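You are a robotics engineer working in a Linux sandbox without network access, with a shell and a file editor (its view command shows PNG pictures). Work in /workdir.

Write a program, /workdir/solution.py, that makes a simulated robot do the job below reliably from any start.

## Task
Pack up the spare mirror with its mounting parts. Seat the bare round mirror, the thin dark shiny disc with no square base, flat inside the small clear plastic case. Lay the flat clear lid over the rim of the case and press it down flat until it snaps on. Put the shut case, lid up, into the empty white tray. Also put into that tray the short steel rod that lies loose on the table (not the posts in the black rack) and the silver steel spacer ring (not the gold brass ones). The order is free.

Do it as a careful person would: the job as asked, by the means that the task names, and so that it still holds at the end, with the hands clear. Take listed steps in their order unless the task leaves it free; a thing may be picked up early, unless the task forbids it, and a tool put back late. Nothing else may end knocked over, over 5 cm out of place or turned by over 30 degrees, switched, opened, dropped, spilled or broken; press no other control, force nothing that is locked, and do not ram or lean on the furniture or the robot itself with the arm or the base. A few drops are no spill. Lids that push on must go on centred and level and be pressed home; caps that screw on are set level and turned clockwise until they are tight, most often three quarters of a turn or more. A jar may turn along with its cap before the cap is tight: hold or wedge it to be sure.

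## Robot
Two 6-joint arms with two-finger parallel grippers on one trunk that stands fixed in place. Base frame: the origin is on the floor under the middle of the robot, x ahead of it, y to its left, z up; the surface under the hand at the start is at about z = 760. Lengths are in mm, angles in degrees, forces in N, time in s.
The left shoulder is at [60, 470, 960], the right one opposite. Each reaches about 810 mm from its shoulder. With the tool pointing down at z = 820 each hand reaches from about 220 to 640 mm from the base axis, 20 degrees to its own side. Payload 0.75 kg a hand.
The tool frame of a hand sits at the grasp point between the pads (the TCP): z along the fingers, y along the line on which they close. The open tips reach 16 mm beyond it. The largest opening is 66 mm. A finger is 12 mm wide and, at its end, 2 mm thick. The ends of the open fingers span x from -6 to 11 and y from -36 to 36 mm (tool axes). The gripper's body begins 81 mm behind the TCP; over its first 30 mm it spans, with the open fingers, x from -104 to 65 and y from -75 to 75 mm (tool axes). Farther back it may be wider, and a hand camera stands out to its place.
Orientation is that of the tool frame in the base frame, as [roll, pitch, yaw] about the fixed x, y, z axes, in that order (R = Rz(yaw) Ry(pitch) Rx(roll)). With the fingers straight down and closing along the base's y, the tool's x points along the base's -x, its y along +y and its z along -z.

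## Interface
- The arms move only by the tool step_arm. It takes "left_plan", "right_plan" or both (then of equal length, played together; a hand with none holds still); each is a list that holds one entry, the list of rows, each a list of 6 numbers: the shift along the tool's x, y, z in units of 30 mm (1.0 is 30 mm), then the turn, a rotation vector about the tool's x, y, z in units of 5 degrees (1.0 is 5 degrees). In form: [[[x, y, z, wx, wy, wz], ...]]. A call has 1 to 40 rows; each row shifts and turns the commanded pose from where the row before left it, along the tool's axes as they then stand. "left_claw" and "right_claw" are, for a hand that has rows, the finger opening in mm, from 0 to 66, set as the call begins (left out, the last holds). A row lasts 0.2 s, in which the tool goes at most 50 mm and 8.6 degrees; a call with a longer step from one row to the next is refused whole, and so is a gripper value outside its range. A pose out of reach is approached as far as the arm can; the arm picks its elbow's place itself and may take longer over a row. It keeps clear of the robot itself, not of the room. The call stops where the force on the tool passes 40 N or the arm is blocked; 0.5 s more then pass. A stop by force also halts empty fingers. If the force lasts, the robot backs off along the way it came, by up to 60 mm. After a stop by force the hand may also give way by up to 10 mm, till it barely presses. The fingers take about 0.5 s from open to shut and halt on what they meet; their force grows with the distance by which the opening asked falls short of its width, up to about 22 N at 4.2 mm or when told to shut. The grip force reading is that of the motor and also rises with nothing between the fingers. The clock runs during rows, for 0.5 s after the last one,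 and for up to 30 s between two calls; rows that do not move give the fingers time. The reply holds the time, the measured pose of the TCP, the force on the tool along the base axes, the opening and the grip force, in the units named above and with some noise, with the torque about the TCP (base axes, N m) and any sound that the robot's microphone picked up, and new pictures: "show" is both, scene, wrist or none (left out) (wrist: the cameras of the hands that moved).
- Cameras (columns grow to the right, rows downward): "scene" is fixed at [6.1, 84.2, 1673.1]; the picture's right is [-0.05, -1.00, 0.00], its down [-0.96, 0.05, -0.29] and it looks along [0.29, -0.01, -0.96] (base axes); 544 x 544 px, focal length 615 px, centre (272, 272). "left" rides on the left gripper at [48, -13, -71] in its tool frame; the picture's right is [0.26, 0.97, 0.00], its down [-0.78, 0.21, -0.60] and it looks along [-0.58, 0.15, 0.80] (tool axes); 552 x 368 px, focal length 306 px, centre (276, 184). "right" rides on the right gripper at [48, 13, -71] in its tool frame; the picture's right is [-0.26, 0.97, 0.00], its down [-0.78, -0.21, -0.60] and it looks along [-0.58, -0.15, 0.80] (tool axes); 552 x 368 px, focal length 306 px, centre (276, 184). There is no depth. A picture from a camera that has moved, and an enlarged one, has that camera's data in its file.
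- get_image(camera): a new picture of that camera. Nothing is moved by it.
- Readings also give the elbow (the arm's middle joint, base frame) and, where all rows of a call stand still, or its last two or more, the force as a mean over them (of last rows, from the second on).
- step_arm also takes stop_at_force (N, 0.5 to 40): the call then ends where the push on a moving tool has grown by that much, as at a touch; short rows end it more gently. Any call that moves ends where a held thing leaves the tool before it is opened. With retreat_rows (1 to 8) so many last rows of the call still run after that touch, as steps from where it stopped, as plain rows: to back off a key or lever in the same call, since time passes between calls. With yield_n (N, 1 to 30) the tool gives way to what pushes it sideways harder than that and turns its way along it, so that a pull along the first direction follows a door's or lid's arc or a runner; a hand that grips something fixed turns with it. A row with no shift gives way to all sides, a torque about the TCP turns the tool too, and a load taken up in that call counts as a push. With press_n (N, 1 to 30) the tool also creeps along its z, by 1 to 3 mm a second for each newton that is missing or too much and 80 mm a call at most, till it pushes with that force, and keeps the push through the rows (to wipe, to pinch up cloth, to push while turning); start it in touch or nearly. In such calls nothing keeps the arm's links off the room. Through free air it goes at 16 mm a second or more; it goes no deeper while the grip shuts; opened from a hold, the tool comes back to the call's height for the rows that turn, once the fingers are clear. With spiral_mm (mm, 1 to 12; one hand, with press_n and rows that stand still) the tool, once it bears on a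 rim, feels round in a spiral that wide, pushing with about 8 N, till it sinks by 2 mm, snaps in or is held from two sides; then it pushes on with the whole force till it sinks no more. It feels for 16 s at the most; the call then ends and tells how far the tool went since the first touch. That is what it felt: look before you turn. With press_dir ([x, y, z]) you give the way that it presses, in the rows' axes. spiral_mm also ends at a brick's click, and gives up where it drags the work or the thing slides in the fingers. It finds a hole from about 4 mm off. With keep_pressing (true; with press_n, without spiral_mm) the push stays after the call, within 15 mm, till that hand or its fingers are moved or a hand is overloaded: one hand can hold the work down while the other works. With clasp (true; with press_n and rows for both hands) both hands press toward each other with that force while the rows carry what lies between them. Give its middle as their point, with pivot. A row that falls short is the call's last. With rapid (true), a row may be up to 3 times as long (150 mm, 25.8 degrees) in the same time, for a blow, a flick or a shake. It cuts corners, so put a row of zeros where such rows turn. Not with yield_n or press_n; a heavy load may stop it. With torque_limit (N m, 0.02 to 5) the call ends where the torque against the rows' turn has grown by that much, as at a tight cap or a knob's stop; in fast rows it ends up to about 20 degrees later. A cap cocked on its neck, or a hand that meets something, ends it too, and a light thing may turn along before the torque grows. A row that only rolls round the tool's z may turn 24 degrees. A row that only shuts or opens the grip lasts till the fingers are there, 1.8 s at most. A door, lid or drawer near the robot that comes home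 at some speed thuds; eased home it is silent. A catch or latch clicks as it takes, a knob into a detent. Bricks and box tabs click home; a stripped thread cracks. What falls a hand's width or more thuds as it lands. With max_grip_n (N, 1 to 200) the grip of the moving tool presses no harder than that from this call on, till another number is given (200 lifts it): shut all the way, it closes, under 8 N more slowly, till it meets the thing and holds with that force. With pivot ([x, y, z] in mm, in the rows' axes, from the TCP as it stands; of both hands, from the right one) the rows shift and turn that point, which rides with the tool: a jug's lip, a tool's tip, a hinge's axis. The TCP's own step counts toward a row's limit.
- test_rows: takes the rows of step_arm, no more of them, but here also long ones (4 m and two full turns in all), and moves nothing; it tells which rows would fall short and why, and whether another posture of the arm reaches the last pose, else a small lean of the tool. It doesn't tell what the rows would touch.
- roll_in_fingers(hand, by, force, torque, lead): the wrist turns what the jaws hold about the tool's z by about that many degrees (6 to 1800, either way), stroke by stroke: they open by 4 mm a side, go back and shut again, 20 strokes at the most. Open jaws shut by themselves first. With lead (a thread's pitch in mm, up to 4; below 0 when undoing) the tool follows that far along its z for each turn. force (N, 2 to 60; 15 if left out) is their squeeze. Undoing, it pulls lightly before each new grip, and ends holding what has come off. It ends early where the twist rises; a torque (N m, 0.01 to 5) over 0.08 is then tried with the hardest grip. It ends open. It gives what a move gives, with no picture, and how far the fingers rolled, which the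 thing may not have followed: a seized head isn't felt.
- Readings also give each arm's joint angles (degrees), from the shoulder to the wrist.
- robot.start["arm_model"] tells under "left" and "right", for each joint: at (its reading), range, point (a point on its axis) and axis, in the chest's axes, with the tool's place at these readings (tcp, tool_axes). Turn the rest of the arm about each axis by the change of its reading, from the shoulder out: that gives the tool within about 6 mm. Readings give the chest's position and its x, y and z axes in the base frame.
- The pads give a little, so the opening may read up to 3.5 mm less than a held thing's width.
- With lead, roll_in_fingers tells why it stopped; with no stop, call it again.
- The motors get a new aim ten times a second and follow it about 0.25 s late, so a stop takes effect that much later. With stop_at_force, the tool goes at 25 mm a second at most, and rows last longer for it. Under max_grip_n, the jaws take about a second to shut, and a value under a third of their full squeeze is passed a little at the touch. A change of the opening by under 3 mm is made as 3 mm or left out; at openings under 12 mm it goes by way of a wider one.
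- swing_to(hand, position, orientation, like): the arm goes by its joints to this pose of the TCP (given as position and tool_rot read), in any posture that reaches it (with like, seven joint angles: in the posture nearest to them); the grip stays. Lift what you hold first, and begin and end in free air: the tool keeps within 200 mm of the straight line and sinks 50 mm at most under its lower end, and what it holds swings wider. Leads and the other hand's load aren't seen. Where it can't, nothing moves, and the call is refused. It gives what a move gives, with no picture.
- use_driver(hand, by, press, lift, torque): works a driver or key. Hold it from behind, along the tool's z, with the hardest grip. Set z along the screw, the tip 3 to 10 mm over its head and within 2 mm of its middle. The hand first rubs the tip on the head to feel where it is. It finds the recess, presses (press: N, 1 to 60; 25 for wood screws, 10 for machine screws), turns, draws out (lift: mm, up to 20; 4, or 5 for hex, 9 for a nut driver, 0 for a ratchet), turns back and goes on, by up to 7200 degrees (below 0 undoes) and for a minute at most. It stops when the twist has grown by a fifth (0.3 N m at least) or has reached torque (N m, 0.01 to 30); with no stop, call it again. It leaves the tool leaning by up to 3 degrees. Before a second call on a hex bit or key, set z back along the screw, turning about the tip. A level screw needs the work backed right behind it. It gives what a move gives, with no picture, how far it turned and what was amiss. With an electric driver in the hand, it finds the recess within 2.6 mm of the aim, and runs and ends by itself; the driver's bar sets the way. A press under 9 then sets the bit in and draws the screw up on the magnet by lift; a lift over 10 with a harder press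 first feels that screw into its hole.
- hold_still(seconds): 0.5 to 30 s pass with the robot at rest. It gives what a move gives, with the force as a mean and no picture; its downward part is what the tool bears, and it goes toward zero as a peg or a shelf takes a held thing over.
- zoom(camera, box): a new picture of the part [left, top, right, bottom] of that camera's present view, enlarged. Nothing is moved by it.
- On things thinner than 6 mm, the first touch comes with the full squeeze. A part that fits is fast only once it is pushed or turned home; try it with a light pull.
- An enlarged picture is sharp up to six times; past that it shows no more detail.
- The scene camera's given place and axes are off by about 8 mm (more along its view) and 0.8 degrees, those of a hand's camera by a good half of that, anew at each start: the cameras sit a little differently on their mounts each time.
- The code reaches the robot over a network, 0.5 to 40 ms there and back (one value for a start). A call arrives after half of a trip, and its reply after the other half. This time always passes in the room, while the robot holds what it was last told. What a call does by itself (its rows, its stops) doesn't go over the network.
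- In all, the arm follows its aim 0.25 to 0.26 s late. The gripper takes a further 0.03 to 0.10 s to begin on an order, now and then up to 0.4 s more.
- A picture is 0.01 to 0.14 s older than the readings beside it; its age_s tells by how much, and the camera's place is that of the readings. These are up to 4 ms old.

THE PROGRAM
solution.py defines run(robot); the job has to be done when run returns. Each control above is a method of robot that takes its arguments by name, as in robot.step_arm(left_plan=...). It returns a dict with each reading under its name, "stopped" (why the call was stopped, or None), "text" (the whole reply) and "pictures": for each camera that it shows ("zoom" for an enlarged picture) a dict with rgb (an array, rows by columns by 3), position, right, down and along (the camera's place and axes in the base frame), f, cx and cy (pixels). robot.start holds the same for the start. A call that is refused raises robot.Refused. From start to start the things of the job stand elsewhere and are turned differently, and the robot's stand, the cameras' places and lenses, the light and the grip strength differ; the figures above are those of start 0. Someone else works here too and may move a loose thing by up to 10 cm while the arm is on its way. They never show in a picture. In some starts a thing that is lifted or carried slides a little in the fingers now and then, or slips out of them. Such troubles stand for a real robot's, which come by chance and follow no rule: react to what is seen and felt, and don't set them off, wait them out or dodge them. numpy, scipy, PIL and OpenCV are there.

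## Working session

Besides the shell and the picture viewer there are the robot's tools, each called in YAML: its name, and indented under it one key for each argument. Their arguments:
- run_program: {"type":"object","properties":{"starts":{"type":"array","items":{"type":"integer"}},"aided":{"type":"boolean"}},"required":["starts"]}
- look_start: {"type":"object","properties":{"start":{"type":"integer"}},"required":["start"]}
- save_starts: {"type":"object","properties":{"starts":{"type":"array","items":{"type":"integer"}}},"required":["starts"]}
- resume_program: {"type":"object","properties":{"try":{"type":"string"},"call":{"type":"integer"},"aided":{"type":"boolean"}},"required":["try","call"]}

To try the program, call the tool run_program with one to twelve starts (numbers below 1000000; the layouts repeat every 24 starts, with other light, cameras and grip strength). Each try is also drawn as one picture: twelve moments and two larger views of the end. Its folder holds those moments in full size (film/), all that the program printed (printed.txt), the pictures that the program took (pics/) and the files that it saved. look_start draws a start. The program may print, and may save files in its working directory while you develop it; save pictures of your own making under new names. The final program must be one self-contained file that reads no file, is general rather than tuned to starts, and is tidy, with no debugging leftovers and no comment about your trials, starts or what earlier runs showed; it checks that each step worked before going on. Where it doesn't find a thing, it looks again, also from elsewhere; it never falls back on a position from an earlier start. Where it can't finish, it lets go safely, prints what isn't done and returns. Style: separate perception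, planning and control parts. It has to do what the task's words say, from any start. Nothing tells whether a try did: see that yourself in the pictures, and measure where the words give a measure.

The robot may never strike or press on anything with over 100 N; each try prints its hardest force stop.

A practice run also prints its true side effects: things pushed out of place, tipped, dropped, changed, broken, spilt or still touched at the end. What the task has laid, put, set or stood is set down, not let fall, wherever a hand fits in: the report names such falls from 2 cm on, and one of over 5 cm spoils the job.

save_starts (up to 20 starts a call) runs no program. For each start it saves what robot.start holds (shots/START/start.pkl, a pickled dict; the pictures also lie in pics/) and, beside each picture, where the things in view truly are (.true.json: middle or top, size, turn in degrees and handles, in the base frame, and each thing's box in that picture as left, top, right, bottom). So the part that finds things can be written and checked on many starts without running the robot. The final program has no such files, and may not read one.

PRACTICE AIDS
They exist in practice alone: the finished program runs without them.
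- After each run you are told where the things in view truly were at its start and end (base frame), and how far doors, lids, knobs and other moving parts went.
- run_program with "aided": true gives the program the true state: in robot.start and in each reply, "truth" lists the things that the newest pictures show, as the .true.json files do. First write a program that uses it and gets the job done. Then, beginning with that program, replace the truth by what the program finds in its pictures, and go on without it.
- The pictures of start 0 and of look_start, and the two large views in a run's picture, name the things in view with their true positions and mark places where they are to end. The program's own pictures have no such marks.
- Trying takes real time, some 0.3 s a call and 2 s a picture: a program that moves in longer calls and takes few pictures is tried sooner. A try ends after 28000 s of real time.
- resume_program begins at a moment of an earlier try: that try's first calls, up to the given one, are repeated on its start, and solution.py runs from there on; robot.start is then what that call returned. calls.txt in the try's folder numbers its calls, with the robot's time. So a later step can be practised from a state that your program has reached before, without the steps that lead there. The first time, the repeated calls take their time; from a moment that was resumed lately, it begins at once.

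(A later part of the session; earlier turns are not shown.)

```bash
cd /workdir; cut -c1-170 runs/016_start9/trace.txt | sed -n 1,45p; echo; cut -c1-170 runs/016_start11/trace.txt | sed -n 14,40p; echo; for n in 4 8 9 10 11 12; do grep -B1 -A1 -E "  \{" runs/016_start$n/trace.txt | cut -c1-120; echo; done
```

```text
#7   spot tray: (289.0,181.3,760.0 y140.6 t0.0) s1.00
#7   spot case: (395.6,31.6,760.0 y70.2 t0.0) s1.00
#7   spot lid: (350.8,-146.1,760.0 y89.8 t0.0) s1.00
#7   spot rod: (448.2,-75.5,760.0 y47.5 t0.0) s1.00
#7   spot spacer ring: (233.3,5.2,760.0 y-0.0 t0.0) s0.98
#7   spot mirror: (228.3,-65.4,760.0 y0.0 t0.0) s1.00
#7 PLAN case -> None left cost 4.0
#11   l sees case: NO hand (389.7,16.6,802.4 y70.5 t0.4) 
#13   l sees case: NO hand (377.5,-13.9,821.9 y70.1 t0.5) 
#15   l sees case: NO hand (385.8,4.1,822.5 y95.7 t0.3) 
#15 !! the case is not where it was
#22   spot tray: (289.0,181.3,760.0 y140.6 t0.0) s1.00
#22   spot case: (314.5,30.0,760.0 y69.3 t0.0) s1.00
#22   spot lid: (350.7,-146.1,760.0 y89.7 t0.0) s1.00
#22   spot rod: (448.2,-75.5,760.0 y47.6 t0.0) s1.00
#22   spot spacer ring: (233.3,5.3,760.0 y-0.0 t0.0) s0.98
#22   spot mirror: (228.2,-65.4,760.0 y0.0 t0.0) s0.97
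#22 PLAN mirror -> case left cost 5.2
#24   l sees mirror: (227.4,-65.2,760.0 y0.0 t0.0) moved 0.8 s0.83 v1.00 hand (226.8,-56.4,793.8 y45.0 t2.2) 
#26   l sees mirror: (227.7,-65.7,760.0 y0.0 t0.0) moved 0.5 s0.78 v1.00 hand (226.1,-58.7,777.8 y44.4 t1.2) 
#31   lowered 4>12.9/4N 2>12.7/5N 0>12.5/4N 0>12.4/4N 0>12.2/3N off [-0.1  3.7 12.2  0.8  0.1 -0.1]
#32   grip w0.0
#32 !! the left hand does not hold the mirror
#32 !! the left hand does not hold the mirror
#40   spot tray: (289.0,181.3,760.1 y140.6 t0.0) s1.00
#40   spot case: (314.5,30.0,760.0 y69.3 t0.0) s1.00
#40   spot lid: (350.7,-146.1,760.0 y89.7 t0.0) s1.00
#40   spot rod: (448.2,-75.5,760.0 y47.6 t0.0) s1.00
#40   spot spacer ring: (233.3,5.3,760.0 y-0.0 t0.0) s0.98
#40   spot mirror: (228.1,-65.4,760.0 y0.0 t0.0) s0.97
#40 PLAN mirror -> case right cost 5.4
#44   r sees mirror: (227.8,-65.7,759.9 y0.0 t0.0) moved 0.5 s0.95 v1.00 hand (226.1,-64.3,803.8 y0.2 t0.7) 
#46   r sees mirror: (228.1,-65.2,759.9 y0.0 t0.0) moved 0.6 s0.93 v1.00 hand (228.9,-66.4,770.2 y0.0 t0.3) 
#49   lowered 4>4.3/5N 2>1.8/5N 0>-0.5/4N off [ 2.2  0.1 -0.5  0.1 -0.3 -0.2]
#50   grip w24.4
#52   held mirror (-2.2,0.0,-1.0 y0.0 t0.3) w24.4 
#54   held mirror (-2.2,-0.0,-1.0 y-0.0 t0.3) w24.4 
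#54   r sees case: (315.1,30.4,760.0 y69.8 t0.0) moved 0.7 s0.98 v0.60 hand (307.8,5.0,795.3 y-20.8 t0.4) 
#57   held mirror (-2.2,-0.0,-1.0 y0.0 t0.3) w24.4 
#57   is_gone case False
#61   lowered 4>4.1/3N 2>0.7/5N 0>-0.0/3N off [ 0.8  2.1 -0.   0.   0.   0. ]
#64   r sees mirror: (315.9,31.7,764.0 y-20.1 t0.0) moved 0.9 s0.89 v1.00 hand (317.1,30.6,803.9 y-20.5 t0.1) 
#64 PLAN lid -> case right cost 3.9
#66   r sees lid: (350.8,-146.3,760.0 y89.8 t0.0) moved 0.3 s0.95 v1.00 hand (351.1,-168.3,810.5 y89.8 t1.1) 
#68   r sees lid: (350.8,-146.2,759.9 y89.8 t0.0) moved 0.1 s0.90 v1.00 hand (349.9,-154.1,769.3 y89.8 t0.4) 

#29   r sees case: (274.9,-0.1,760.0 y-119.8 t0.0) moved 0.4 s0.99 v1.00 hand (267.8,-12.8,808.1 y60.3 t0.6) 
#29 PLAN mirror -> case right cost 2.3
#31   r sees mirror: NO hand (248.2,-101.0,808.0 y0.0 t0.8) 
#33   r sees mirror: NO hand (214.7,-102.3,830.6 y-0.0 t0.9) 
#35   r sees mirror: NO hand (231.5,-103.7,825.2 y24.6 t0.6) 
#35 !! the mirror is not where it was
#47   spot tray: (316.5,291.8,760.1 y171.9 t0.0) s1.00
#47   spot case: (274.6,-0.4,760.0 y-119.9 t0.0) s1.00
#47   spot lid: (344.4,-142.4,760.0 y90.0 t0.0) s1.00
#47   spot rod: (411.5,96.5,760.0 y48.2 t0.0) s1.00
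#47   spot spacer ring: (212.5,14.3,760.0 y0.0 t0.0) s1.00
#47   spot mirror: (258.3,-168.3,760.0 y0.0 t0.0) s1.00
#47 PLAN mirror -> case right cost 2.3
#49   r sees mirror: (258.1,-168.2,760.0 y0.0 t0.0) moved 0.2 s0.97 v1.00 hand (262.9,-171.9,803.3 y0.1 t1.1) 
#51   r sees mirror: NO hand (258.0,-168.3,770.0 y-0.3 t0.3) 
#51 PLAN mirror -> case right cost 2.3
#54   r sees mirror: (258.0,-168.1,760.0 y0.0 t0.0) moved 0.1 s0.95 v1.00 hand (258.4,-168.5,804.5 y0.1 t0.2) 
#56   r sees mirror: NO hand (258.3,-167.4,770.1 y-0.2 t0.1) 
#59   lowered 4>4.1/6N 2>2.8/6N 0>0.1/6N off [-0.3 -0.2  0.1  0.2  0.3  0.4]
#60   grip w24.2
#62   held mirror (0.5,0.0,-0.7 y-0.0 t0.2) w24.2 
#64   held mirror (0.5,0.0,-0.7 y-0.0 t0.2) w24.2 
#64   r sees case: (274.9,-0.1,760.0 y-119.7 t0.0) moved 0.4 s1.00 v0.63 hand (274.6,-3.4,794.2 y-30.1 t0.1) 
#67   held mirror (0.5,-0.0,-0.7 y0.0 t0.2) w24.2 
#67   is_gone case False
#71   lowered 4>5.0/4N 2>2.6/5N 0>0.5/4N off [-0.3  1.5  0.5  0.3  0.1 -0.1]
#74   r sees mirror: (274.7,0.7,764.0 y-29.8 t0.0) moved 0.6 s0.96 v1.00 hand (273.0,1.6,806.2 y-29.8 t0.5) 

#82   lowered 4>5.7/5N 2>1.7/4N 0>-0.2/9N off [ 0.1 -0.6 -0.2 -0.1  0.1 -0. ]
#83    {}  F [5.0, 12.2, 9.6] p [270.9, -0.4, 801.7]
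#84    {}  F [0.5, 2.7, 11.8] p [270.9, -0.5, 801.6]
#85    {}  F [-3.6, -9.1, 11.6] p [271.1, -0.7, 801.6]
#86    {'heard': 'snap'}  F [6.0, 15.8, 16.5] p [271.3, -0.7, 801.0]
#87    {}  F [1.2, 3.3, -2.4] p [271.1, -1.0, 801.3]
#90   r sees case: (257.2,-3.1,760.0 y0.5 t0.0) moved 2.5 s0.96 v1.00 hand (241.6,-0.4,812.2 y0.3 t0.1) 

#88   lowered 4>3.9/6N 2>1.7/4N 0>0.9/3N 0>0.1/6N off [ 0.9 -0.5  0.1 -0.3 -0.3 -0.1]
#89    {}  F [2.0, 3.5, 10.5] p [289.6, 15.1, 800.4]
#90    {}  F [4.4, 9.5, 12.3] p [289.6, 15.1, 800.3]
#91    {}  F [0.2, 1.0, 11.9] p [289.5, 15.1, 800.3]
#92    {}  F [-4.8, -11.6, 11.8] p [289.3, 14.7, 800.4]
#93    {}  F [4.4, 7.7, 16.5] p [289.0, 14.9, 799.9]
#94    {}  F [0.0, -0.3, 18.2] p [288.9, 14.9, 799.8]
#95    {}  F [-4.0, -9.6, 19.2] p [288.8, 14.8, 799.8]
#96    {}  F [-4.0, -11.7, 20.0] p [288.6, 14.7, 799.7]
#97    {'heard': 'snap'}  F [3.0, 5.0, 25.9] p [288.4, 14.6, 798.9]
#98    {}  F [-1.2, -2.5, -0.7] p [288.2, 13.7, 799.8]
#101   r sees case: (292.1,1.5,760.0 y-151.0 t0.0) moved 1.2 s0.94 v1.00 hand (280.1,-6.0,811.0 y29.9 t0.3) 

#88   lowered 4>6.1/3N 2>0.5/-3N off [-0.6 -0.8  0.5 -0.1  0.2 -0.1]
#89    {}  F [2.1, 3.9, 7.7] p [320.0, 31.7, 802.8]
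#90    {}  F [-7.3, -14.1, 8.4] p [319.9, 31.8, 802.7]
#91    {}  F [5.7, 10.7, 15.3] p [320.0, 32.1, 802.6]
#92    {}  F [-4.9, -9.6, 12.8] p [320.0, 32.4, 802.6]
#93    {}  F [5.0, 10.4, 18.1] p [320.0, 32.4, 802.6]
#94    {'heard': 'snap'}  F [-9.3, -18.7, 17.4] p [319.9, 32.0, 801.7]
#95    {}  F [-2.9, -6.3, -2.3] p [319.1, 30.9, 801.4]
#98   r sees case: (314.4,30.4,760.1 y69.3 t0.0) moved 0.5 s0.92 v1.00 hand (309.5,17.1,812.6 y70.3 t0.3) 

#81   lowered 4>5.3/3N 2>2.3/6N 0>-0.3/8N off [ 0.5 -0.3 -0.3 -0.1  0.  -0. ]
#82    {}  F [-3.8, -8.6, 6.9] p [277.0, -8.7, 802.8]
#83    {}  F [5.5, 9.9, 13.2] p [277.1, -8.7, 802.7]
#84    {}  F [3.5, 4.2, 13.1] p [277.1, -8.7, 802.6]
#85    {}  F [-3.9, -8.9, 13.0] p [277.0, -8.9, 802.7]
#86    {}  F [2.4, 6.3, 17.4] p [277.0, -8.9, 802.6]
#87    {}  F [-3.7, -7.6, 16.9] p [277.0, -9.0, 802.6]
#88    {'heard': 'snap'}  F [6.8, 12.3, 21.1] p [277.3, -8.9, 801.8]
#89    {}  F [-4.3, -8.7, -3.5] p [275.8, -10.2, 802.0]
#92   r sees case: (275.4,-0.8,760.0 y179.4 t0.0) moved 1.3 s0.99 v1.00 hand (260.6,1.6,812.9 y-1.6 t0.2) 

#99   lowered 4>5.7/4N 2>2.6/6N 0>-0.1/7N off [ 0.1 -0.  -0.1 -0.1 -0.1  0.6]
#100    {}  F [2.4, 2.7, 7.7] p [282.8, 4.5, 798.8]
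#101    {}  F [-1.9, -6.8, 8.9] p [282.8, 4.4, 798.8]
#102    {}  F [8.1, 15.3, 14.5] p [283.0, 4.8, 798.6]
#103    {}  F [-2.6, -8.1, 11.7] p [282.8, 4.5, 798.7]
#104    {}  F [1.9, 1.0, 17.3] p [282.7, 4.3, 798.6]
#105    {}  F [-0.5, -3.3, 18.8] p [282.6, 4.3, 798.6]
#106    {'heard': 'snap'}  F [2.5, 2.8, 21.0] p [283.0, 4.2, 797.6]
#107    {}  F [-3.2, -8.9, -1.4] p [282.5, 4.2, 797.8]
#110   r sees case: (273.6,-0.2,760.0 y-119.5 t0.0) moved 1.0 s1.00 v1.00 hand (267.3,-13.4,813.2 y61.2 t0.1) 

#68   lowered 4>3.2/4N 2>1.8/3N 0>-0.1/6N off [-0.5  0.  -0.1  0.1  0.4  0.1]
#69    {}  F [-0.8, -0.3, 9.4] p [276.5, 31.9, 803.5]
#70    {}  F [-4.5, -9.2, 8.1] p [276.4, 31.7, 803.6]
#71    {}  F [7.6, 18.1, 13.3] p [276.3, 31.5, 803.4]
#72    {}  F [3.6, 9.4, 15.3] p [276.3, 31.4, 803.4]
#73    {}  F [-0.2, -1.1, 15.9] p [276.3, 31.2, 803.3]
#74    {}  F [-4.1, -7.0, 16.8] p [276.5, 31.0, 803.3]
#75    {}  F [-5.9, -15.6, 18.3] p [276.5, 31.0, 803.2]
#76    {'heard': 'snap'}  F [2.1, 5.6, 21.9] p [276.5, 31.4, 802.2]
#77    {}  F [3.3, 5.5, -1.7] p [276.4, 30.4, 802.5]
#80   r sees case: (278.7,16.3,760.0 y6.9 t0.0) moved 3.2 s0.98 v1.00 hand (263.7,16.5,812.0 y7.7 t0.0) 
```

```bash
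cd /workdir && wc -l src/*.py && cat tools/build.sh && cat src/p0_head.py src/p1_view.py src/p2_board.py
```

```text
   78 src/p0_head.py
  132 src/p1_view.py
  141 src/p2_board.py
  105 src/p3_edges.py
  375 src/p4_things.py
  176 src/p5_hand.py
  245 src/p6_plan.py
  189 src/p7_arm.py
  356 src/p8_job.py
 1797 total
#!/bin/bash
# build.sh extra.py...: solution.py = src + extras
cd /workdir; cat src/p*.py "$@" > solution.py; python3 -m py_compile solution.py && wc -l solution.py
"""Pack the spare mirror in its case and put case, rod and spacer ring into the tray.

Lengths are in mm and angles in radians unless a name or comment says otherwise.
"""
import itertools
from dataclasses import dataclass, replace

import cv2
import numpy as np
from scipy import ndimage
from scipy.spatial import cKDTree
from scipy.spatial.transform import Rotation

TABLE = 760.0
HOLE_PITCH = 25.0
TILE = 290.0  # stretch of table in one enlargement
DEG = np.pi / 180


# --------------------------------------------------------------------------------------
# Geometry
# --------------------------------------------------------------------------------------

def rot(vector):
    return Rotation.from_rotvec(vector).as_matrix()


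def rotvec(matrix):
    return Rotation.from_matrix(matrix).as_rotvec()


def rot_z(angle):
    c, s = np.cos(angle), np.sin(angle)
    return np.array([[c, -s, 0], [s, c, 0], [0, 0, 1.0]])


def pose(rotation, position):
    out = np.eye(4)
    out[:3, :3], out[:3, 3] = rotation, position
    return out


def inverse(p):
    return pose(p[:3, :3].T, -p[:3, :3].T @ p[:3, 3])


def apply(p, points):
    return np.asarray(points, float) @ p[:3, :3].T + p[:3, 3]


def nudged(p, twist):
    """The pose shifted by twist[:3] and turned in place by twist[3:], both in outer axes."""
    return pose(rot(twist[3:]) @ p[:3, :3], p[:3, 3] + twist[:3])


def twist_between(a, b):
    return np.r_[b[:3, 3] - a[:3, 3], rotvec(b[:3, :3] @ a[:3, :3].T)]


def heading(p):
    return np.arctan2(p[..., 1, 0], p[..., 0, 0])


def raised(p, height):
    return nudged(p, np.array([0, 0, height, 0, 0, 0.0]))


def wrap(angle, period=2 * np.pi):
    return (angle + period / 2) % period - period / 2


def at_height(xy, z):
    xy = np.asarray(xy, float)
    return np.concatenate([xy, np.full(xy.shape[:-1] + (1,), float(z))], -1)


class Trouble(Exception):
    """A step did not work out as planned."""


# --------------------------------------------------------------------------------------
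# Perception: pictures and the hole grid of the table
# --------------------------------------------------------------------------------------

class View:
    """A picture with its camera. `pose` has the picture's right, down and along as axes."""

    def __init__(self, picture):
        axes = np.column_stack([picture["right"], picture["down"], picture["along"]])
        self.pose = pose(Rotation.from_matrix(axes).as_matrix(), picture["position"])
        self.f = float(picture["f"])
        self.centre = np.array([picture["cx"], picture["cy"]]) - 0.5
        self.rgb = np.asarray(picture["rgb"], np.float32)
        self.tone = np.log(self.rgb + 25)
        self.valid = np.ones(self.rgb.shape[:2], np.uint8)

    @property
    def eye(self):
        return self.pose[:3, 3]

    def project(self, points, camera=None):
        local = apply(inverse(self.pose if camera is None else camera), points)
        return self.centre + self.f * local[..., :2] / np.maximum(local[..., 2:], 1.0)

    def on_plane(self, pixels, z, camera=None):
        camera = self.pose if camera is None else camera
        rays = at_height((np.asarray(pixels, float) - self.centre) / self.f, 1) @ camera[:3, :3].T
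        return camera[:2, 3] + rays[..., :2] * (z - camera[2, 3]) / np.minimum(rays[..., 2:], -1e-3)

    def pixels_per_mm(self, point):
        return self.f / np.maximum((np.asarray(point) - self.eye) @ self.pose[:3, 2], 1.0)

    def shows(self, pixels, margin=2):
        rows, cols = self.valid.shape
        u, v = np.rint(pixels[..., 0]).astype(int), np.rint(pixels[..., 1]).astype(int)
        inside = (u >= margin) & (v >= margin) & (u < cols - margin) & (v < rows - margin)
        return inside & (self.valid[np.clip(v, 0, rows - 1), np.clip(u, 0, cols - 1)] > 0)

    def flatten(self, grid, z):
        """The picture as seen from straight above on the level z, and where it is valid."""
        pixels = self.project(at_height(grid.points(), z)).astype(np.float32)
        image = cv2.remap(self.rgb, pixels, None, cv2.INTER_LINEAR, borderMode=cv2.BORDER_REPLICATE)
        return image, self.shows(pixels)


class Grid:
    """A raster over the table: rows run along x, columns along y."""

    def __init__(self, low, high, step):
        self.low, self.step = np.array(low, float), step
        self.shape = tuple(np.ceil((np.array(high) - self.low) / step).astype(int))

    def points(self):
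        return self.place(np.moveaxis(np.indices(self.shape), 0, -1))

    def place(self, index):
        return self.low + self.step * np.asarray(index, float)

    def index(self, xy):
        return (np.asarray(xy, float) - self.low) / self.step


def blur(image, sigma):
    return cv2.GaussianBlur(image, (0, 0), sigma)


def disc(radius):
    size = 2 * int(round(radius)) + 1
    return cv2.getStructuringElement(cv2.MORPH_ELLIPSE, (size, size))


def find_holes(view, grid):
    """Pixels and looks (small patches) of the tapped holes that a view shows on the grid."""
    image, valid = view.flatten(grid, TABLE)
    grey = blur(np.log(image[..., :2].mean(2) + 8), 0.7 / grid.step)
    bright = cv2.morphologyEx(grey, cv2.MORPH_CLOSE, disc(7 / grid.step))
    depth = bright - grey
    smooth = blur(depth, 1.5 / grid.step)
    reach = int(round(6 / grid.step))
    usable = cv2.erode(valid.astype(np.uint8), disc(reach + 1), borderValue=0) > 0
    peaks = (smooth == cv2.dilate(smooth, disc(9 / grid.step))) & (smooth > 0.18)
    offsets = np.moveaxis(np.indices((2 * reach + 1,) * 2), 0, -1) - reach
    places = []
    for i, j in np.argwhere(peaks & usable & (bright > np.log(40))):
        patch = depth[i - reach:i + reach + 1, j - reach:j + reach + 1]
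        weight = np.maximum(patch - 0.55 * smooth[i, j], 0)
        middle = np.tensordot(weight, offsets, 2) / weight.sum()
        area = np.count_nonzero(weight) * grid.step ** 2
        if area < 85 and np.abs(middle).max() * grid.step < 2:
            places.append(grid.place(middle + (i, j)))
    places = np.reshape(places, (-1, 2))
    around = Grid((-4.5, -4.5), (4.6, 4.6), 1.5).points().reshape(-1, 2)
    looks = ndimage.map_coordinates(depth, grid.index(places[:, None] + around).T, order=1).T
    return view.project(at_height(places, TABLE)), looks / (looks.mean(1, keepdims=True) + 0.15)


def photograph(robot, places, camera=None):
    """A scene view that is pieced together from enlargements over these places of the table."""
    whole = robot.get_image(camera="scene")["pictures"]["scene"]
    view = View(whole)
    view.pose = view.pose if camera is None else camera
    rows, cols = view.valid.shape
    points = at_height(places, TABLE + 10)
    side = int(min(rows, cols, TILE * np.median(view.pixels_per_mm(points))))
    scale = cols / side
    rgb = cv2.resize(view.rgb, None, fx=scale, fy=scale, interpolation=cv2.INTER_CUBIC)
    centre = scale * np.array([whole["cx"], whole["cy"]])
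    pixels = view.project(points)
    pixels = pixels[view.shows(pixels, 4)]
    corners = np.stack(np.meshgrid(np.linspace(0, cols - side, 40), np.linspace(0, rows - side, 40)),
                       -1).reshape(-1, 2).astype(int)
    while len(pixels):
        spare = side / 2 - 2 - np.abs(pixels - corners[:, None] - side / 2).max(2)
        outermost = np.linalg.norm(pixels - pixels.mean(0), axis=1).argmax()
        gain = ((spare >= 0) * (1 + 0.01 * np.sqrt(np.abs(spare)))).sum(1)
        best = (gain * (spare[:, outermost] >= 0)).argmax()
        left, top = (int(x) for x in corners[best])
        tile = robot.zoom(camera="scene", box=[left, top, left + side, top + side])["pictures"]["zoom"]
        ratio = scale * whole["f"] / tile["f"]
        shift = centre - 0.5 - ratio * (np.array([tile["cx"], tile["cy"]]) - 0.5)
        matrix, size = np.column_stack([ratio * np.eye(2), shift]), rgb.shape[1::-1]
        inner = np.pad(np.ones(np.subtract(tile["rgb"].shape[:2], 10), np.float32), 5)
        share = blur(cv2.warpAffine(inner, matrix, size), 1.5)[..., None]
        rgb += share * (cv2.warpAffine(np.float32(tile["rgb"]), matrix, size, flags=cv2.INTER_CUBIC,
                                       borderMode=cv2.BORDER_REPLICATE) - rgb)
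        pixels = pixels[(spare[best] < 0) & (np.arange(len(pixels)) != outermost)]
    sharp = View({**whole, "rgb": np.clip(rgb, 0, 255), "f": scale * whole["f"],
                  "cx": centre[0], "cy": centre[1]})
    sharp.pose = view.pose
    return sharp


def gauss_newton(residuals, start, steps, rounds=3):
    """Least squares with numeric derivatives. Returns the solution and its covariance."""
    x = np.array(start, float)
    for _ in range(rounds):
        r = residuals(x)
        jac = np.column_stack([(residuals(x + d) - r) / d.sum() for d in np.diag(steps)])
        cov = np.linalg.inv(jac.T @ jac)
        x -= cov @ (jac.T @ r)
    return x, cov


TWIST_STEPS = np.r_[[1e-2] * 3, [1e-4] * 3]


class Board:
    """The table's hole grid, mapped by the scene camera; it locates the hand cameras."""

    def __init__(self, views, grid):
        """Maps the holes, and corrects the given views, which all share one camera."""
        found = [find_holes(view, grid) for view in views]
        seen = np.vstack([view.on_plane(pixels, TABLE) for view, (pixels, _) in zip(views, found)])
        looks = np.vstack([look for _, look in found])
        if len(seen) < 40:
            raise Trouble("the scene camera does not show the table's holes")
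        links = seen[cKDTree(seen).query_pairs(1.1 * HOLE_PITCH, output_type="ndarray")]
        links = (links[:, 0] - links[:, 1]) @ [1, 1j]
        turn = np.angle((links[np.abs(links) > 0.9 * HOLE_PITCH] ** 4).sum()) / 4
        self.axes, self.origin = HOLE_PITCH * rot_z(turn)[:2, :2], np.zeros(2)
        self.holes, self.no_look = {}, np.full(looks.shape[1], np.nan)
        middle = np.median(seen, 0)
        self.origin = self._phase(seen[np.linalg.norm(seen - middle, axis=1) < 90])
        first, pixels = views[0], views[0].project(at_height(seen, TABLE))
        camera, good, _ = self._fit(first, pixels, first.pose, middle, (90, 160, 260, 700, 700))
        drift = (first.on_plane(pixels[good], TABLE, camera) - seen[good]).mean(0)
        shift = 0.3 * drift + 0.7 * (camera[:2, 3] - first.eye[:2])
        self.origin = self.origin - shift
        self.scene_pose = nudged(camera, np.r_[-shift, 0, 0, 0, 0])
        places = first.on_plane(pixels[good], TABLE, self.scene_pose)
        for view in views:
            view.pose = self.scene_pose
        groups = {}
        for node, place, look in zip(self._nodes(places), places, looks[good]):
            groups.setdefault(tuple(node), []).append([*place, *look])
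        self.holes = {node: np.mean(group, 0) for node, group in groups.items()}
        self.front = np.percentile(places[:, 0], 2) - HOLE_PITCH / 2  # the table's near edge

    def _lattice(self, places):
        return (places - self.origin) @ self.axes / HOLE_PITCH ** 2

    def _nodes(self, places):
        return np.rint(self._lattice(places)).astype(int)

    def _phase(self, places):
        """The common offset of these places from the grid."""
        turns = np.exp(2j * np.pi * self._lattice(places)).sum(0)
        return self.axes @ (np.angle(turns) / (2 * np.pi))

    def _mapped(self, places):
        """Place and look of the hole nearest to each place; the look is NaN if unmapped."""
        return np.array([self.holes[node] if node in self.holes
                         else np.r_[self.origin + self.axes @ node, self.no_look]
                         for node in map(tuple, self._nodes(places))])

    def _fit(self, view, pixels, camera, seed, radii):
        """Fits the camera to the holes, growing outward from the seed."""
        start, good, spread = camera, np.zeros(len(pixels), bool), np.full(6, np.inf)
        prior = np.r_[[8.0] * 3, [4 * DEG] * 3]
        twist = np.zeros(6)
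        for k, radius in enumerate(radii):
            places = view.on_plane(pixels, TABLE, camera)
            mapped = self._mapped(places)
            miss = np.linalg.norm(places - mapped[:, :2], axis=1)
            last = k >= len(radii) - 2
            good = (np.linalg.norm(places - seed, axis=1) < radius) & (miss < (3 if last else 6))
            if good.sum() < 3:
                break
            slant = np.linalg.norm(at_height(places, TABLE) - camera[:3, 3], axis=1)
            sigma = np.hypot(np.where(np.isnan(mapped[:, 2]), 0.9, 0.25),
                             0.3 * slant ** 2 / (view.f * (camera[2, 3] - TABLE)))
            sigma = np.hypot(sigma, miss * (0.6 if last else 0.3))[good, None]

            def residuals(x):
                seen = view.on_plane(pixels[good], TABLE, nudged(start, x))
                return np.r_[((seen - mapped[good, :2]) / sigma).ravel(), x / prior]

            twist, cov = gauss_newton(residuals, twist, TWIST_STEPS, 2)
            camera, spread = nudged(start, twist), np.sqrt(np.diag(cov))
        return camera, good, spread

    def locate(self, view, doubt):
        """Corrects a hand view's pose, whose place is good to about `doubt`. True on success."""
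        ahead = view.pose[:2, 2] / np.linalg.norm(view.pose[:2, 2])
        height = view.eye[2] - TABLE
        middle, half = view.eye[:2] + 0.9 * height * ahead, 60 + 1.1 * height
        pixels, looks = find_holes(view, Grid(middle - half, middle + half, 0.75))
        if len(pixels) < 8:
            return False
        seen = view.on_plane(pixels, TABLE)
        fits = []
        for forward, side in ((0.4, 0), (0.9, 0), (0.3, -0.5), (0.3, 0.5)):
            spot = view.eye[:2] + height * (forward * ahead + side * ahead[::-1] * (-1, 1))
            near = seen[np.argsort(np.linalg.norm(seen - spot, axis=1))[:9]]
            camera = nudged(view.pose, np.r_[-self._phase(near), 0, 0, 0, 0])
            fits.append(self._fit(view, pixels, camera, near.mean(0), (50, 80, 120, 200, 400)))
            if fits[-1][1].mean() > 0.75:
                break
        camera, good, _ = max(fits, key=lambda fit: fit[1].sum())
        if good.sum() < max(8, 0.4 * len(good)):
            return False
        camera = self._right_cell(view, pixels[good], looks[good], camera, doubt)
        camera, good, spread = self._fit(view, pixels, camera, middle, (400, 400, 400))
        twist = twist_between(view.pose, camera)
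        if (good.sum() < 8 or spread[3:].max() > 0.6 * DEG or np.linalg.norm(twist[3:]) > 12 * DEG
                or np.linalg.norm(twist[:3]) > 4 * doubt):
            return False
        view.pose = camera
        return True

    def _right_cell(self, view, pixels, looks, camera, doubt):
        """Of the poses that differ by whole pitches, the one whose holes look as mapped."""
        places = view.on_plane(pixels, TABLE, camera)
        best, best_score = camera, -np.inf
        for cell in itertools.product((-2, -1, 0, 1, 2), repeat=2):
            shift = self.axes @ cell
            mapped = self._mapped(places + shift)[:, 2:]
            known = ~np.isnan(mapped[:, 0])
            score = -0.5 * np.sum((camera[:2, 3] + shift - view.eye[:2]) ** 2) / doubt ** 2
            if known.sum() >= 8:
                a, b = (x[known] - x[known].mean(0) for x in (mapped, looks))
                likeness = np.corrcoef(a.ravel(), b.ravel())[0, 1]
                score += min(known.sum(), 40) * max(likeness, 0) ** 2
            if score > best_score:
                best, best_score = nudged(camera, np.r_[shift, 0, 0, 0, 0]), score
        return best

    def open_share(self, places):
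        """The share of these places at which the scene camera saw bare table."""
        places = places[places[:, 0] > self.front]
        return np.sum(~np.isnan(self._mapped(places)[:, 2])) / len(places) if len(places) else 0.0
```

```bash
cd /workdir && cat src/p5_hand.py src/p6_plan.py
```

```text
# --------------------------------------------------------------------------------------
# Perception: the hands
# --------------------------------------------------------------------------------------
# A hand's frame lies midway between its fingertips. z points up the fingers, y along the
# line on which they close, and the hand camera looks toward +x.

HAND_IN_TOOL = pose(np.diag([-1.0, 1, -1]), (2.8, 0, 17.0))


def finger_section(opening, side, height):
    """Corners of a finger at this height over its tip: inner near, inner far, outer far, near."""
    near, far = -4.87 - 0.207 * height, 4.87 + 0.349 * height
    inner = side * (opening / 2 + 0.094 * height)
    outer = side * (opening / 2 + 2.0 + 0.426 * height)
    return np.array([[near, inner, height], [far, inner, height],
                     [far, outer, height], [near, outer, height]])


def finger_outline(opening, height):
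    """The fingers' outline as the hand camera sees it; the dark side is always the same."""
    parts = []
    for side in (-1, 1):
        tip, top = finger_section(opening, side, 0), finger_section(opening, side, height)
        for a, b in ((top[3], tip[3]), (tip[0], tip[1]), (tip[1], top[1])):
            parts.append(strokes([a, b][::-side], 1.0)[1:-1])
    return np.concatenate(parts)


def find_mount(view, mount, opening):
    """The camera's true pose on its hand, from the outline of the open fingers; or None."""
    def sample(image, pixels):
        return cv2.remap(image, pixels.astype(np.float32), None, cv2.INTER_LINEAR,
                         borderMode=cv2.BORDER_REPLICATE)

    def across(wire, camera):
        ends = view.project(wire, camera)
        tangent = ends[:, 1] - ends[:, 0]
        return ends.mean(1), tangent[:, ::-1] * (1, -1) / np.linalg.norm(tangent, axis=1)[:, None]

    grey, wire = view.rgb[..., :2].mean(2), finger_outline(opening, 15)
    _, normal = across(wire, mount)
    shifts = np.array(list(itertools.product(np.arange(-14.0, 14.1), repeat=3)))
    pixels = view.project(wire.mean(1) - shifts[:, None], mount)
    dark = blur(np.clip(grey, 30, 90), 1)
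    contrast = (sample(dark, pixels + 2 * normal) - sample(dark, pixels - 2 * normal)).mean(1)
    twist, prior = np.r_[shifts[contrast.argmax()], 0, 0, 0], np.r_[[4.0] * 3, [0.3 * DEG] * 3]
    offsets = np.arange(-5, 5.1, 0.25)
    for height in (15, 30, 30):
        wire = finger_outline(opening, height)
        middle, normal = across(wire, nudged(mount, twist))
        profiles = sample(grey, middle[:, None] + offsets[:, None] * normal[:, None])
        slopes = ndimage.gaussian_filter1d(profiles, 2.5, axis=1, order=1)
        miss = offsets[slopes.argmax(1)]
        good = (slopes.max(1) > 2.5) & (np.abs(miss) < 4.6) & view.shows(middle, 6)

        def residuals(x):
            moved = view.project(wire.mean(1), nudged(mount, x)) - middle
            return np.r_[(((moved * normal).sum(1) - miss) / np.hypot(0.5, miss))[good], x / prior]

        twist, _ = gauss_newton(residuals, twist, TWIST_STEPS, 2)
    return nudged(mount, twist) if np.mean(good & (np.abs(miss) < 1.1)) > 0.55 else None


def mask_fingers(view, mount, opening):
    """Marks the part of a hand view that the fingers hide."""
    hidden = np.zeros_like(view.valid)
    for side in (-1, 1):
        finger = np.vstack([finger_section(opening, side, height) for height in (0, 62)])
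        knuckle = np.array(list(itertools.product(
            (-18, 20), side * (opening / 2 + np.array([8, 46])), (55, 78))))
        for corners in (finger, knuckle):
            hull = cv2.convexHull(np.rint(view.project(corners, mount)).astype(np.int32))
            cv2.fillConvexPoly(hidden, hull, 1)
    view.valid = 1 - cv2.dilate(hidden, disc(4 * view.f / 306))


class Chain:
    """Kinematics of an arm: between joint readings and the pose that they give the hand."""

    def __init__(self, start, side):
        model = {key: np.array(value) for key, value in start["arm_model"][side].items()}
        chest = pose(np.transpose(start["chest axes"]), start["chest position"])
        self.used = used = np.linalg.norm(model["axis"], axis=1) > 0.5
        self.rest, self.limits = DEG * model["at"][used], DEG * model["range"][used]
        self.points = apply(chest, model["point"][used])
        self.axes = model["axis"][used] @ chest[:3, :3].T
        self.axes /= np.linalg.norm(self.axes, axis=1, keepdims=True)
        tool = pose(Rotation.from_matrix(model["tool_axes"].T).as_matrix(), model["tcp"])
        self.hand = chest @ tool @ HAND_IN_TOOL
        self.shoulder, self.wrist = self.points[1], apply(inverse(self.hand), self.points[4])

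    def forward(self, joints):
        """The hand's pose, and its twist for each joint's turn."""
        moved, axes, points = np.eye(4), [], []
        turns = rot(self.axes * (joints - self.rest)[:, None])
        for axis, point, turn in zip(self.axes, self.points, turns):
            axes.append(moved[:3, :3] @ axis)
            points.append(apply(moved, point))
            moved = moved @ pose(turn, point - turn @ point)
        hand = moved @ self.hand
        return hand, np.hstack([np.cross(axes, hand[:3, 3] - np.array(points)), axes]).T

    def solve(self, hand, near):
        """Joint angles for this pose, or None if it is out of reach."""
        joints = np.array(near, float)
        for _ in range(60):
            now, jac = self.forward(joints)
            step = np.linalg.lstsq(jac, twist_between(now, hand), rcond=None)[0]
            joints += step * min(1, 0.3 / (np.abs(step).max() + 1e-12))
            if np.abs(step).max() < 1e-5:
                return wrap(joints)
        return None

    def posture(self, hand):
        """Joint angles for this pose in the arm's usual posture, or None."""
        def bearing(p):
            return np.angle((apply(p, self.wrist) - self.shoulder)[:2] @ [1, 1j])

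        near = self.rest.copy()
        near[0] += wrap(bearing(hand) - bearing(self.hand)) * self.axes[0, 2]
        rough, jac = self.forward(near)
        near[5] += twist_between(rough, hand)[3:] @ jac[3:, 5]
        return self.solve(hand, near)

    def allows(self, joints):
        margin = 8 * DEG
        return bool(np.all((joints > self.limits[:, 0] + margin) & (joints < self.limits[:, 1] - margin)))


class PoseError:
    """How far a hand truly lies from its reading, learnt from camera fixes.

    A Gaussian process: joint offsets, sag and frame offsets, and a smooth remainder.
    """
    NOISE = np.r_[[0.3] * 3, [0.1 * DEG] * 3]
    REMAINDER = np.r_[[1.2] * 3, [0.3 * DEG] * 3]
    RANGE = DEG * np.array([25, 25, 30, 25, 30, 60])

    def __init__(self, chain):
        self.chain, self.fixes = chain, []
        self.inverse, self.weights = np.zeros((0, 0)), np.zeros(0)

    def _effects(self, joints):
        hand, jac = self.chain.forward(joints)
        frame = np.eye(6)
        frame[:3, 3:] = np.cross(np.eye(3), hand[:3, 3] - (350, 0, TABLE)).T
        return np.hstack([jac * 2 * DEG, jac * jac[2] / 500 * DEG,
                          frame * np.r_[[7] * 3, [0.4 * DEG] * 3],
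                          np.kron(np.eye(2), hand[:3, :3]) * np.r_[[1.5] * 3, [0.5 * DEG] * 3]])

    def _kernel(self, joints, effects):
        blocks = [effects @ other_effects.T + np.diag(self.REMAINDER ** 2)
                  * np.exp(-0.5 * np.sum(((joints - other) / self.RANGE) ** 2))
                  for other, other_effects, _ in self.fixes]
        return np.hstack([np.zeros((6, 0))] + blocks)

    def add(self, joints, true_pose):
        twist = twist_between(self.chain.forward(joints)[0], true_pose)
        self.fixes = self.fixes[-29:] + [(joints, self._effects(joints), twist)]
        age = np.arange(len(self.fixes))[::-1]
        noise = np.outer(1 + np.minimum(age, 2), self.NOISE).ravel()
        kernel = np.vstack([self._kernel(*fix[:2]) for fix in self.fixes])
        self.inverse = np.linalg.inv(kernel + np.diag(noise ** 2))
        self.weights = self.inverse @ np.concatenate([fix[2] for fix in self.fixes])

    def twist(self, joints):
        return self._kernel(joints, self._effects(joints)) @ self.weights

    def doubt(self, joints):
        """How far off the corrected position may still be."""
        effects = self._effects(joints)
        kernel = self._kernel(joints, effects)
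        spread = effects @ effects.T + np.diag(self.REMAINDER ** 2) - kernel @ self.inverse @ kernel.T
        return float(np.sqrt(np.diag(spread)[:2].max()))


# --------------------------------------------------------------------------------------
# Planning: which arm takes a thing, how, and where exactly it goes
# --------------------------------------------------------------------------------------

@dataclass(frozen=True)
class Grip:
    """How a kind of thing is held; always across its width."""
    tip: float  # height of the fingertips over its foot
    opening: float  # on the way down to it
    release: float  # on letting go
    force: float
    back: float = 0.0  # the hand stands back from the middle, so its camera sees both ends


GRIPS = {MIRROR: Grip(1.8, 42, 33, 15), SPACER: Grip(3.5, 42, 34, 15), ROD: Grip(3.0, 30, 22, 18),
         LID: Grip(2.4, 66, 64, 12, back=7), CASE: Grip(7.0, 66, 60, 14)}
LID_REST = 20.3  # the foot of a lid that lies on the case, over that of the case
CARRY = TABLE + 38  # underside of a carried thing: over all else, yet low in case it slips
STRAY = 100.0  # how far someone may have moved a thing
EASY = 12.0  # a plan that costs more is worth a detour by way of the shared zone


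@dataclass(frozen=True, eq=False)
class Plan:
    side: str
    grasp: np.ndarray  # the hand's pose in the thing's frame
    cost: float


def penalty(value, soft, hard, weight):
    """Nothing up to `soft`, rising to `weight` at `hard`, and infinite beyond."""
    share = np.maximum((value - soft) / (hard - soft), 0)
    return np.where(share > 1, np.inf, weight * share ** 2)


def spread(poses, points):
    return np.einsum("nij,pj->npi", poses[:, :3, :3], points) + poses[:, None, :3, 3]


def finger_points(opening):
    sections = np.array([finger_section(opening, side, height)
                         for side in (-1, 1) for height in range(0, 29, 4)])
    return np.concatenate([sections, (sections + np.roll(sections, 1, 1)) / 2]).reshape(-1, 3)


def clearance(points, obstacles):
    """How near each set of points comes to the things, or their walls, that reach up to it."""
    least = np.full(len(points), 50.0)
    for other in obstacles:
        gap, share = other.distance(points[..., :2]), (points[..., 2] - other.foot) / other.kind.height
        if other.kind in WALL:
            gap = np.maximum(gap, -gap - WALL[other.kind] - TAPER[other.kind] * (1 - share))
        least = np.minimum(least, np.where(share < 1.1, gap, 50).min(1))
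    return least


def is_in(thing, container):
    """True if a thing's whole footprint lies within the container."""
    return bool(container.distance(apply(thing.pose, footprint(thing.kind))[:, :2]).max() < 0)


def grasps(kind):
    """The ways to hold a thing: turned about the vertical, and leaning to gain reach."""
    grip = GRIPS[kind]
    turns = np.arange(0, 360, 15 if kind.round else 180) * DEG
    leans = np.array([0, -8, 8]) * DEG
    return np.array([pose(rot_z(turn), (0, 0, grip.tip + 4 * abs(lean)))
                     @ pose(rot([0, lean, 0]), (-grip.back, 0, 0))
                     for turn in turns for lean in leans])


class Planner:
    """Weighs hand poses and resting places by reach, view and room."""
    BODY = at_height(Grid((-62, -75), (108, 76), 24).points().reshape(-1, 2), 98)

    def __init__(self, chains, clutter, front):
        self.chains, self.front = chains, front
        self.clutter = cKDTree(np.vstack([clutter, [(1e4, 0)]]))

    def _crowding(self, points, reach):
        """The share of each set of points that is near things which are not of the job."""
        return np.mean(self.clutter.query(points[..., :2], distance_upper_bound=reach)[0] < reach, 1)

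    def hand_cost(self, side, hands, opening, obstacles):
        chain = self.chains[side]
        wrist = spread(hands, chain.wrist[None])[:, 0] - chain.shoulder
        reach = np.linalg.norm(wrist, axis=1)
        roll = wrap(heading(hands) - np.arctan2(wrist[:, 1], wrist[:, 0]))
        cost = (penalty(reach, 530, 592, 12) + penalty(-reach, -260, -170, 8)
                + penalty(np.abs(roll), 120 * DEG, 158 * DEG, 4)
                + penalty(np.abs(heading(hands)), 45 * DEG, 181 * DEG, 8)
                + 300 * (1 - hands[:, 2, 2]))
        usable = np.isfinite(cost)
        fingers = spread(hands[usable], finger_points(opening))
        cost[usable] += (penalty(-clearance(fingers, obstacles), -12, -0.5, 8)
                         + 4 * self._crowding(fingers[:, ::9], 18)
                         + 10 * self._crowding(spread(hands[usable], self.BODY), 25))
        return cost

    def _table_cost(self, kind, poses, obstacles):
        """How badly these poses on the bare table suit a thing."""
        points = spread(poses, footprint(kind))
        cost = (penalty(-clearance(points, obstacles), -25, -3, 6) + 30 * self._crowding(points[:, ::5], 22)
                + penalty(self.front - points[..., 0].min(1), -40, -12, 4))
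        for other in obstacles:
            cost[other.distance(poses[:, :2, 3]) < 0] = np.inf
        return cost

    def goals(self, kind, base, things):
        """Poses at which a thing could be set down on this base, and their costs.

        With no base, they lie on the table where both arms reach.
        """
        turns = np.arange(0, 360, 15 if kind.round else 30 if base is None else 90) * DEG
        obstacles = [other for other in things.values() if other.kind not in riders(kind, things)]
        if base is None:
            frame, places = np.eye(4), at_height(Grid((230, -90), (400, 91), 15).points(), TABLE)
        elif kind is LID:
            seats = [pose(rot_z(turn), (0, 0, LID_REST)) for turn in (0, np.pi)]
            return things[CASE].pose @ seats, np.zeros(2)
        elif base is CASE:
            frame, places = things[CASE].pose, at_height([(0, 0)], FLOOR[CASE])
        else:
            along, across = ((28, 33), (0, 4)) if kind is CASE else ((24, 32, 40), (17, 23, 29))
            places = [(a * x, b * y) for x in along for y in across for a in (-1, 1) for b in (-1, 1)]
            frame, places = things[TRAY].pose, at_height(np.unique(places, axis=0), FLOOR[TRAY])
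        poses = frame @ [pose(rot_z(turn), place) for place in places.reshape(-1, 3) for turn in turns]
        if base is None:
            cost = self._table_cost(kind, poses, obstacles)
            for chain in self.chains.values():
                cost += penalty(np.linalg.norm(poses[:, :2, 3] - chain.shoulder[:2], axis=1), 510, 578, 6)
        else:
            cost = penalty(-clearance(spread(poses, footprint(kind)), obstacles), -12, -3, 6)
        if base is TRAY:
            ends = (poses[:, :3, 3] - frame[:3, 3]) @ frame[:3, 0]
            for other in obstacles:
                if other.kind in (ROD, SPACER) and kind is not CASE and is_in(other, things[TRAY]):
                    cost += 4 * (ends * apply(inverse(frame), other.pose[:3, 3])[0] < 0)
        best = np.argsort(cost, kind="stable")[:500]
        best = best[np.isfinite(cost[best])]
        return poses[best], cost[best]

    def _place_costs(self, side, kind, grasp, poses, things):
        ignored = riders(kind, things) + [CASE] * (kind is LID)
        obstacles = [other for other in things.values() if other.kind not in ignored]
        return self.hand_cost(side, poses @ grasp, GRIPS[kind].release, obstacles)

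    def best_goal(self, side, kind, grasp, base, things, near=None):
        """Where to set down a thing that is held like this; it rather keeps to the pose `near`."""
        poses, cost = self.goals(kind, base, things)
        if len(poses):
            cost = cost + self._place_costs(side, kind, grasp, poses, things)
            if near is not None:
                cost += np.minimum(np.linalg.norm(poses[:, :2, 3] - near[:2, 3], axis=1) / 4
                                   + np.abs(wrap(heading(poses) - heading(near))) / (8 * DEG), 2)
        if not np.isfinite(cost).any():
            raise Trouble(f"the {side} arm has no place to put the {kind.name}")
        return poses[cost.argmin()]

    def transfer(self, kind, base, things, avoid=()):
        """The cheapest way to take a thing to this base; its cost is infinite if there is none.

        `avoid` lists hand poses that have been tried in vain.
        """
        thing, options = things[kind], grasps(kind)
        poses, goal_cost = self.goals(kind, base, things)
        obstacles = [other for other in things.values() if other.kind not in riders(kind, things)
                     and not (other.kind is CASE and kind is LID and thing.foot > TABLE + 10)]
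        hands, best = thing.pose @ options, Plan("", np.eye(4), np.inf)
        for side in self.chains if len(poses) else ():
            costs = self.hand_cost(side, hands, GRIPS[kind].opening, obstacles)
            for hand in avoid:
                costs += 2.5 * ((np.linalg.norm(hands[:, :2, 3] - hand[:2, 3], axis=1) < 25)
                                & (np.abs(wrap(heading(hands) - heading(hand))) < 40 * DEG))
            for lean in range(3):
                order = lean + 3 * np.argsort(costs[lean::3])[:1 if kind.round else 2]
                for k in order[costs[order] < best.cost]:
                    cost = costs[k] + np.min(goal_cost + self._place_costs(side, kind, options[k], poses, things))
                    if cost < best.cost:
                        best = Plan(side, options[k], float(cost))
        return best

    def refuge(self, side, load, grasp, things, astray):
        """A place on the table for a held thing, best out of the range of one that is `astray`."""
        kind = load.kind
        places = at_height(Grid((235, -300), (420, 330), 20).points().reshape(-1, 2), TABLE)
        poses = np.array([pose(rot_z(load.yaw + turn), place) for place in places for turn in (0, -0.6, 0.6)])
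        cost = (self._table_cost(kind, poses, [things[other] for other in things if other not in riders(kind, things)])
                + self._place_costs(side, kind, grasp, poses, things)
                + np.linalg.norm(poses[:, :2, 3] - load.xy, axis=1) / 100)
        if astray is not None:
            cost += np.maximum(STRAY + kind.length / 2 - astray.distance(poses[:, :2, 3]), 0) / 8
        if not np.isfinite(cost).any():
            raise Trouble(f"the {side} arm has no place to put the {kind.name}")
        return poses[cost.argmin()]

    def standpoints(self, side, kind, goal, grasp, base, things, view, mount):
        """Poses for a held thing near its goal, from which the camera shows the base past it.

        `view` tells which part of the camera's picture the fingers and the thing leave free.
        """
        offsets = at_height(Grid((-144, -108), (49, 109), 12).points().reshape(-1, 2), 0)
        offsets = offsets @ rot_z(heading(goal @ grasp)).T
        poses = np.array([pose(goal[:3, :3], (*goal[:2, 3], CARRY) + offset) for offset in offsets])
        rim = box_wire(base.kind.length, base.kind.width, base.kind.height, 5, 3.0)
        lengthwise, rim = np.abs(rim[:, 1, 0] - rim[:, 0, 0]) > 0.1, apply(base.pose, rim.mean(1))
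        merit = []
        for camera in poses @ grasp @ mount:
            shown = view.shows(view.project(rim, camera), 12) & view.shows(view.project(rim - (0, 0, 8), camera))
            sharpness = shown * (120 / np.linalg.norm(rim - camera[:3, 3], axis=1)) ** 2
            merit.append(min(sharpness[lengthwise].sum(), sharpness[~lengthwise].sum()))
        below = spread(poses, footprint(kind)) * (1, 1, 0) + (0, 0, TABLE)
        cost = (40 / (np.array(merit) + 1) + np.linalg.norm(offsets, axis=1) / 80
                + self.hand_cost(side, poses @ grasp, kind.width, []) / 2
                + 30 * self._crowding(below[:, ::5], 22) + 8 * (below[..., 0].min(1) < self.front + 10))
        if kind is LID:  # what lies under it shows through and blurs its outline
            for other in things.values():
                cost += {LID: 0, CASE: 10}.get(other.kind, 3) * (other.distance(below[..., :2]).min(1) < 8)
        ranked = []
        while len(ranked) < 3 and np.isfinite(cost).any():
            ranked.append(poses[cost.argmin()])
            cost[np.linalg.norm(offsets - offsets[cost.argmin()], axis=1) < 30] = np.inf
        return ranked

    def lookout(self, place):
        """The side and the pose of a hand that looks over the table from this place, or None."""
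        hands = np.array([pose(rot_z(turn), place) for turn in np.arange(-40, 41, 20) * DEG])
        costs = {side: self.hand_cost(side, hands, 66, []) + np.abs(heading(hands)) for side in self.chains}
        side = min(costs, key=lambda side: costs[side].min())
        return (side, hands[costs[side].argmin()]) if np.isfinite(costs[side]).any() else None

    def is_shared(self, thing):
        """True if both arms work on this thing with ease."""
        return all(np.linalg.norm(thing.xy - chain.shoulder[:2]) < 562 for chain in self.chains.values())


def riders(kind, things):
    """The kinds of the things that move along with this one, itself included."""
    if kind not in FLOOR or kind not in things:
        return [kind]
    base = things[kind]
    return [other.kind for other in things.values()
            if other is base or (other.foot > base.foot + 1 and base.distance(other.xy) < 0)]
```

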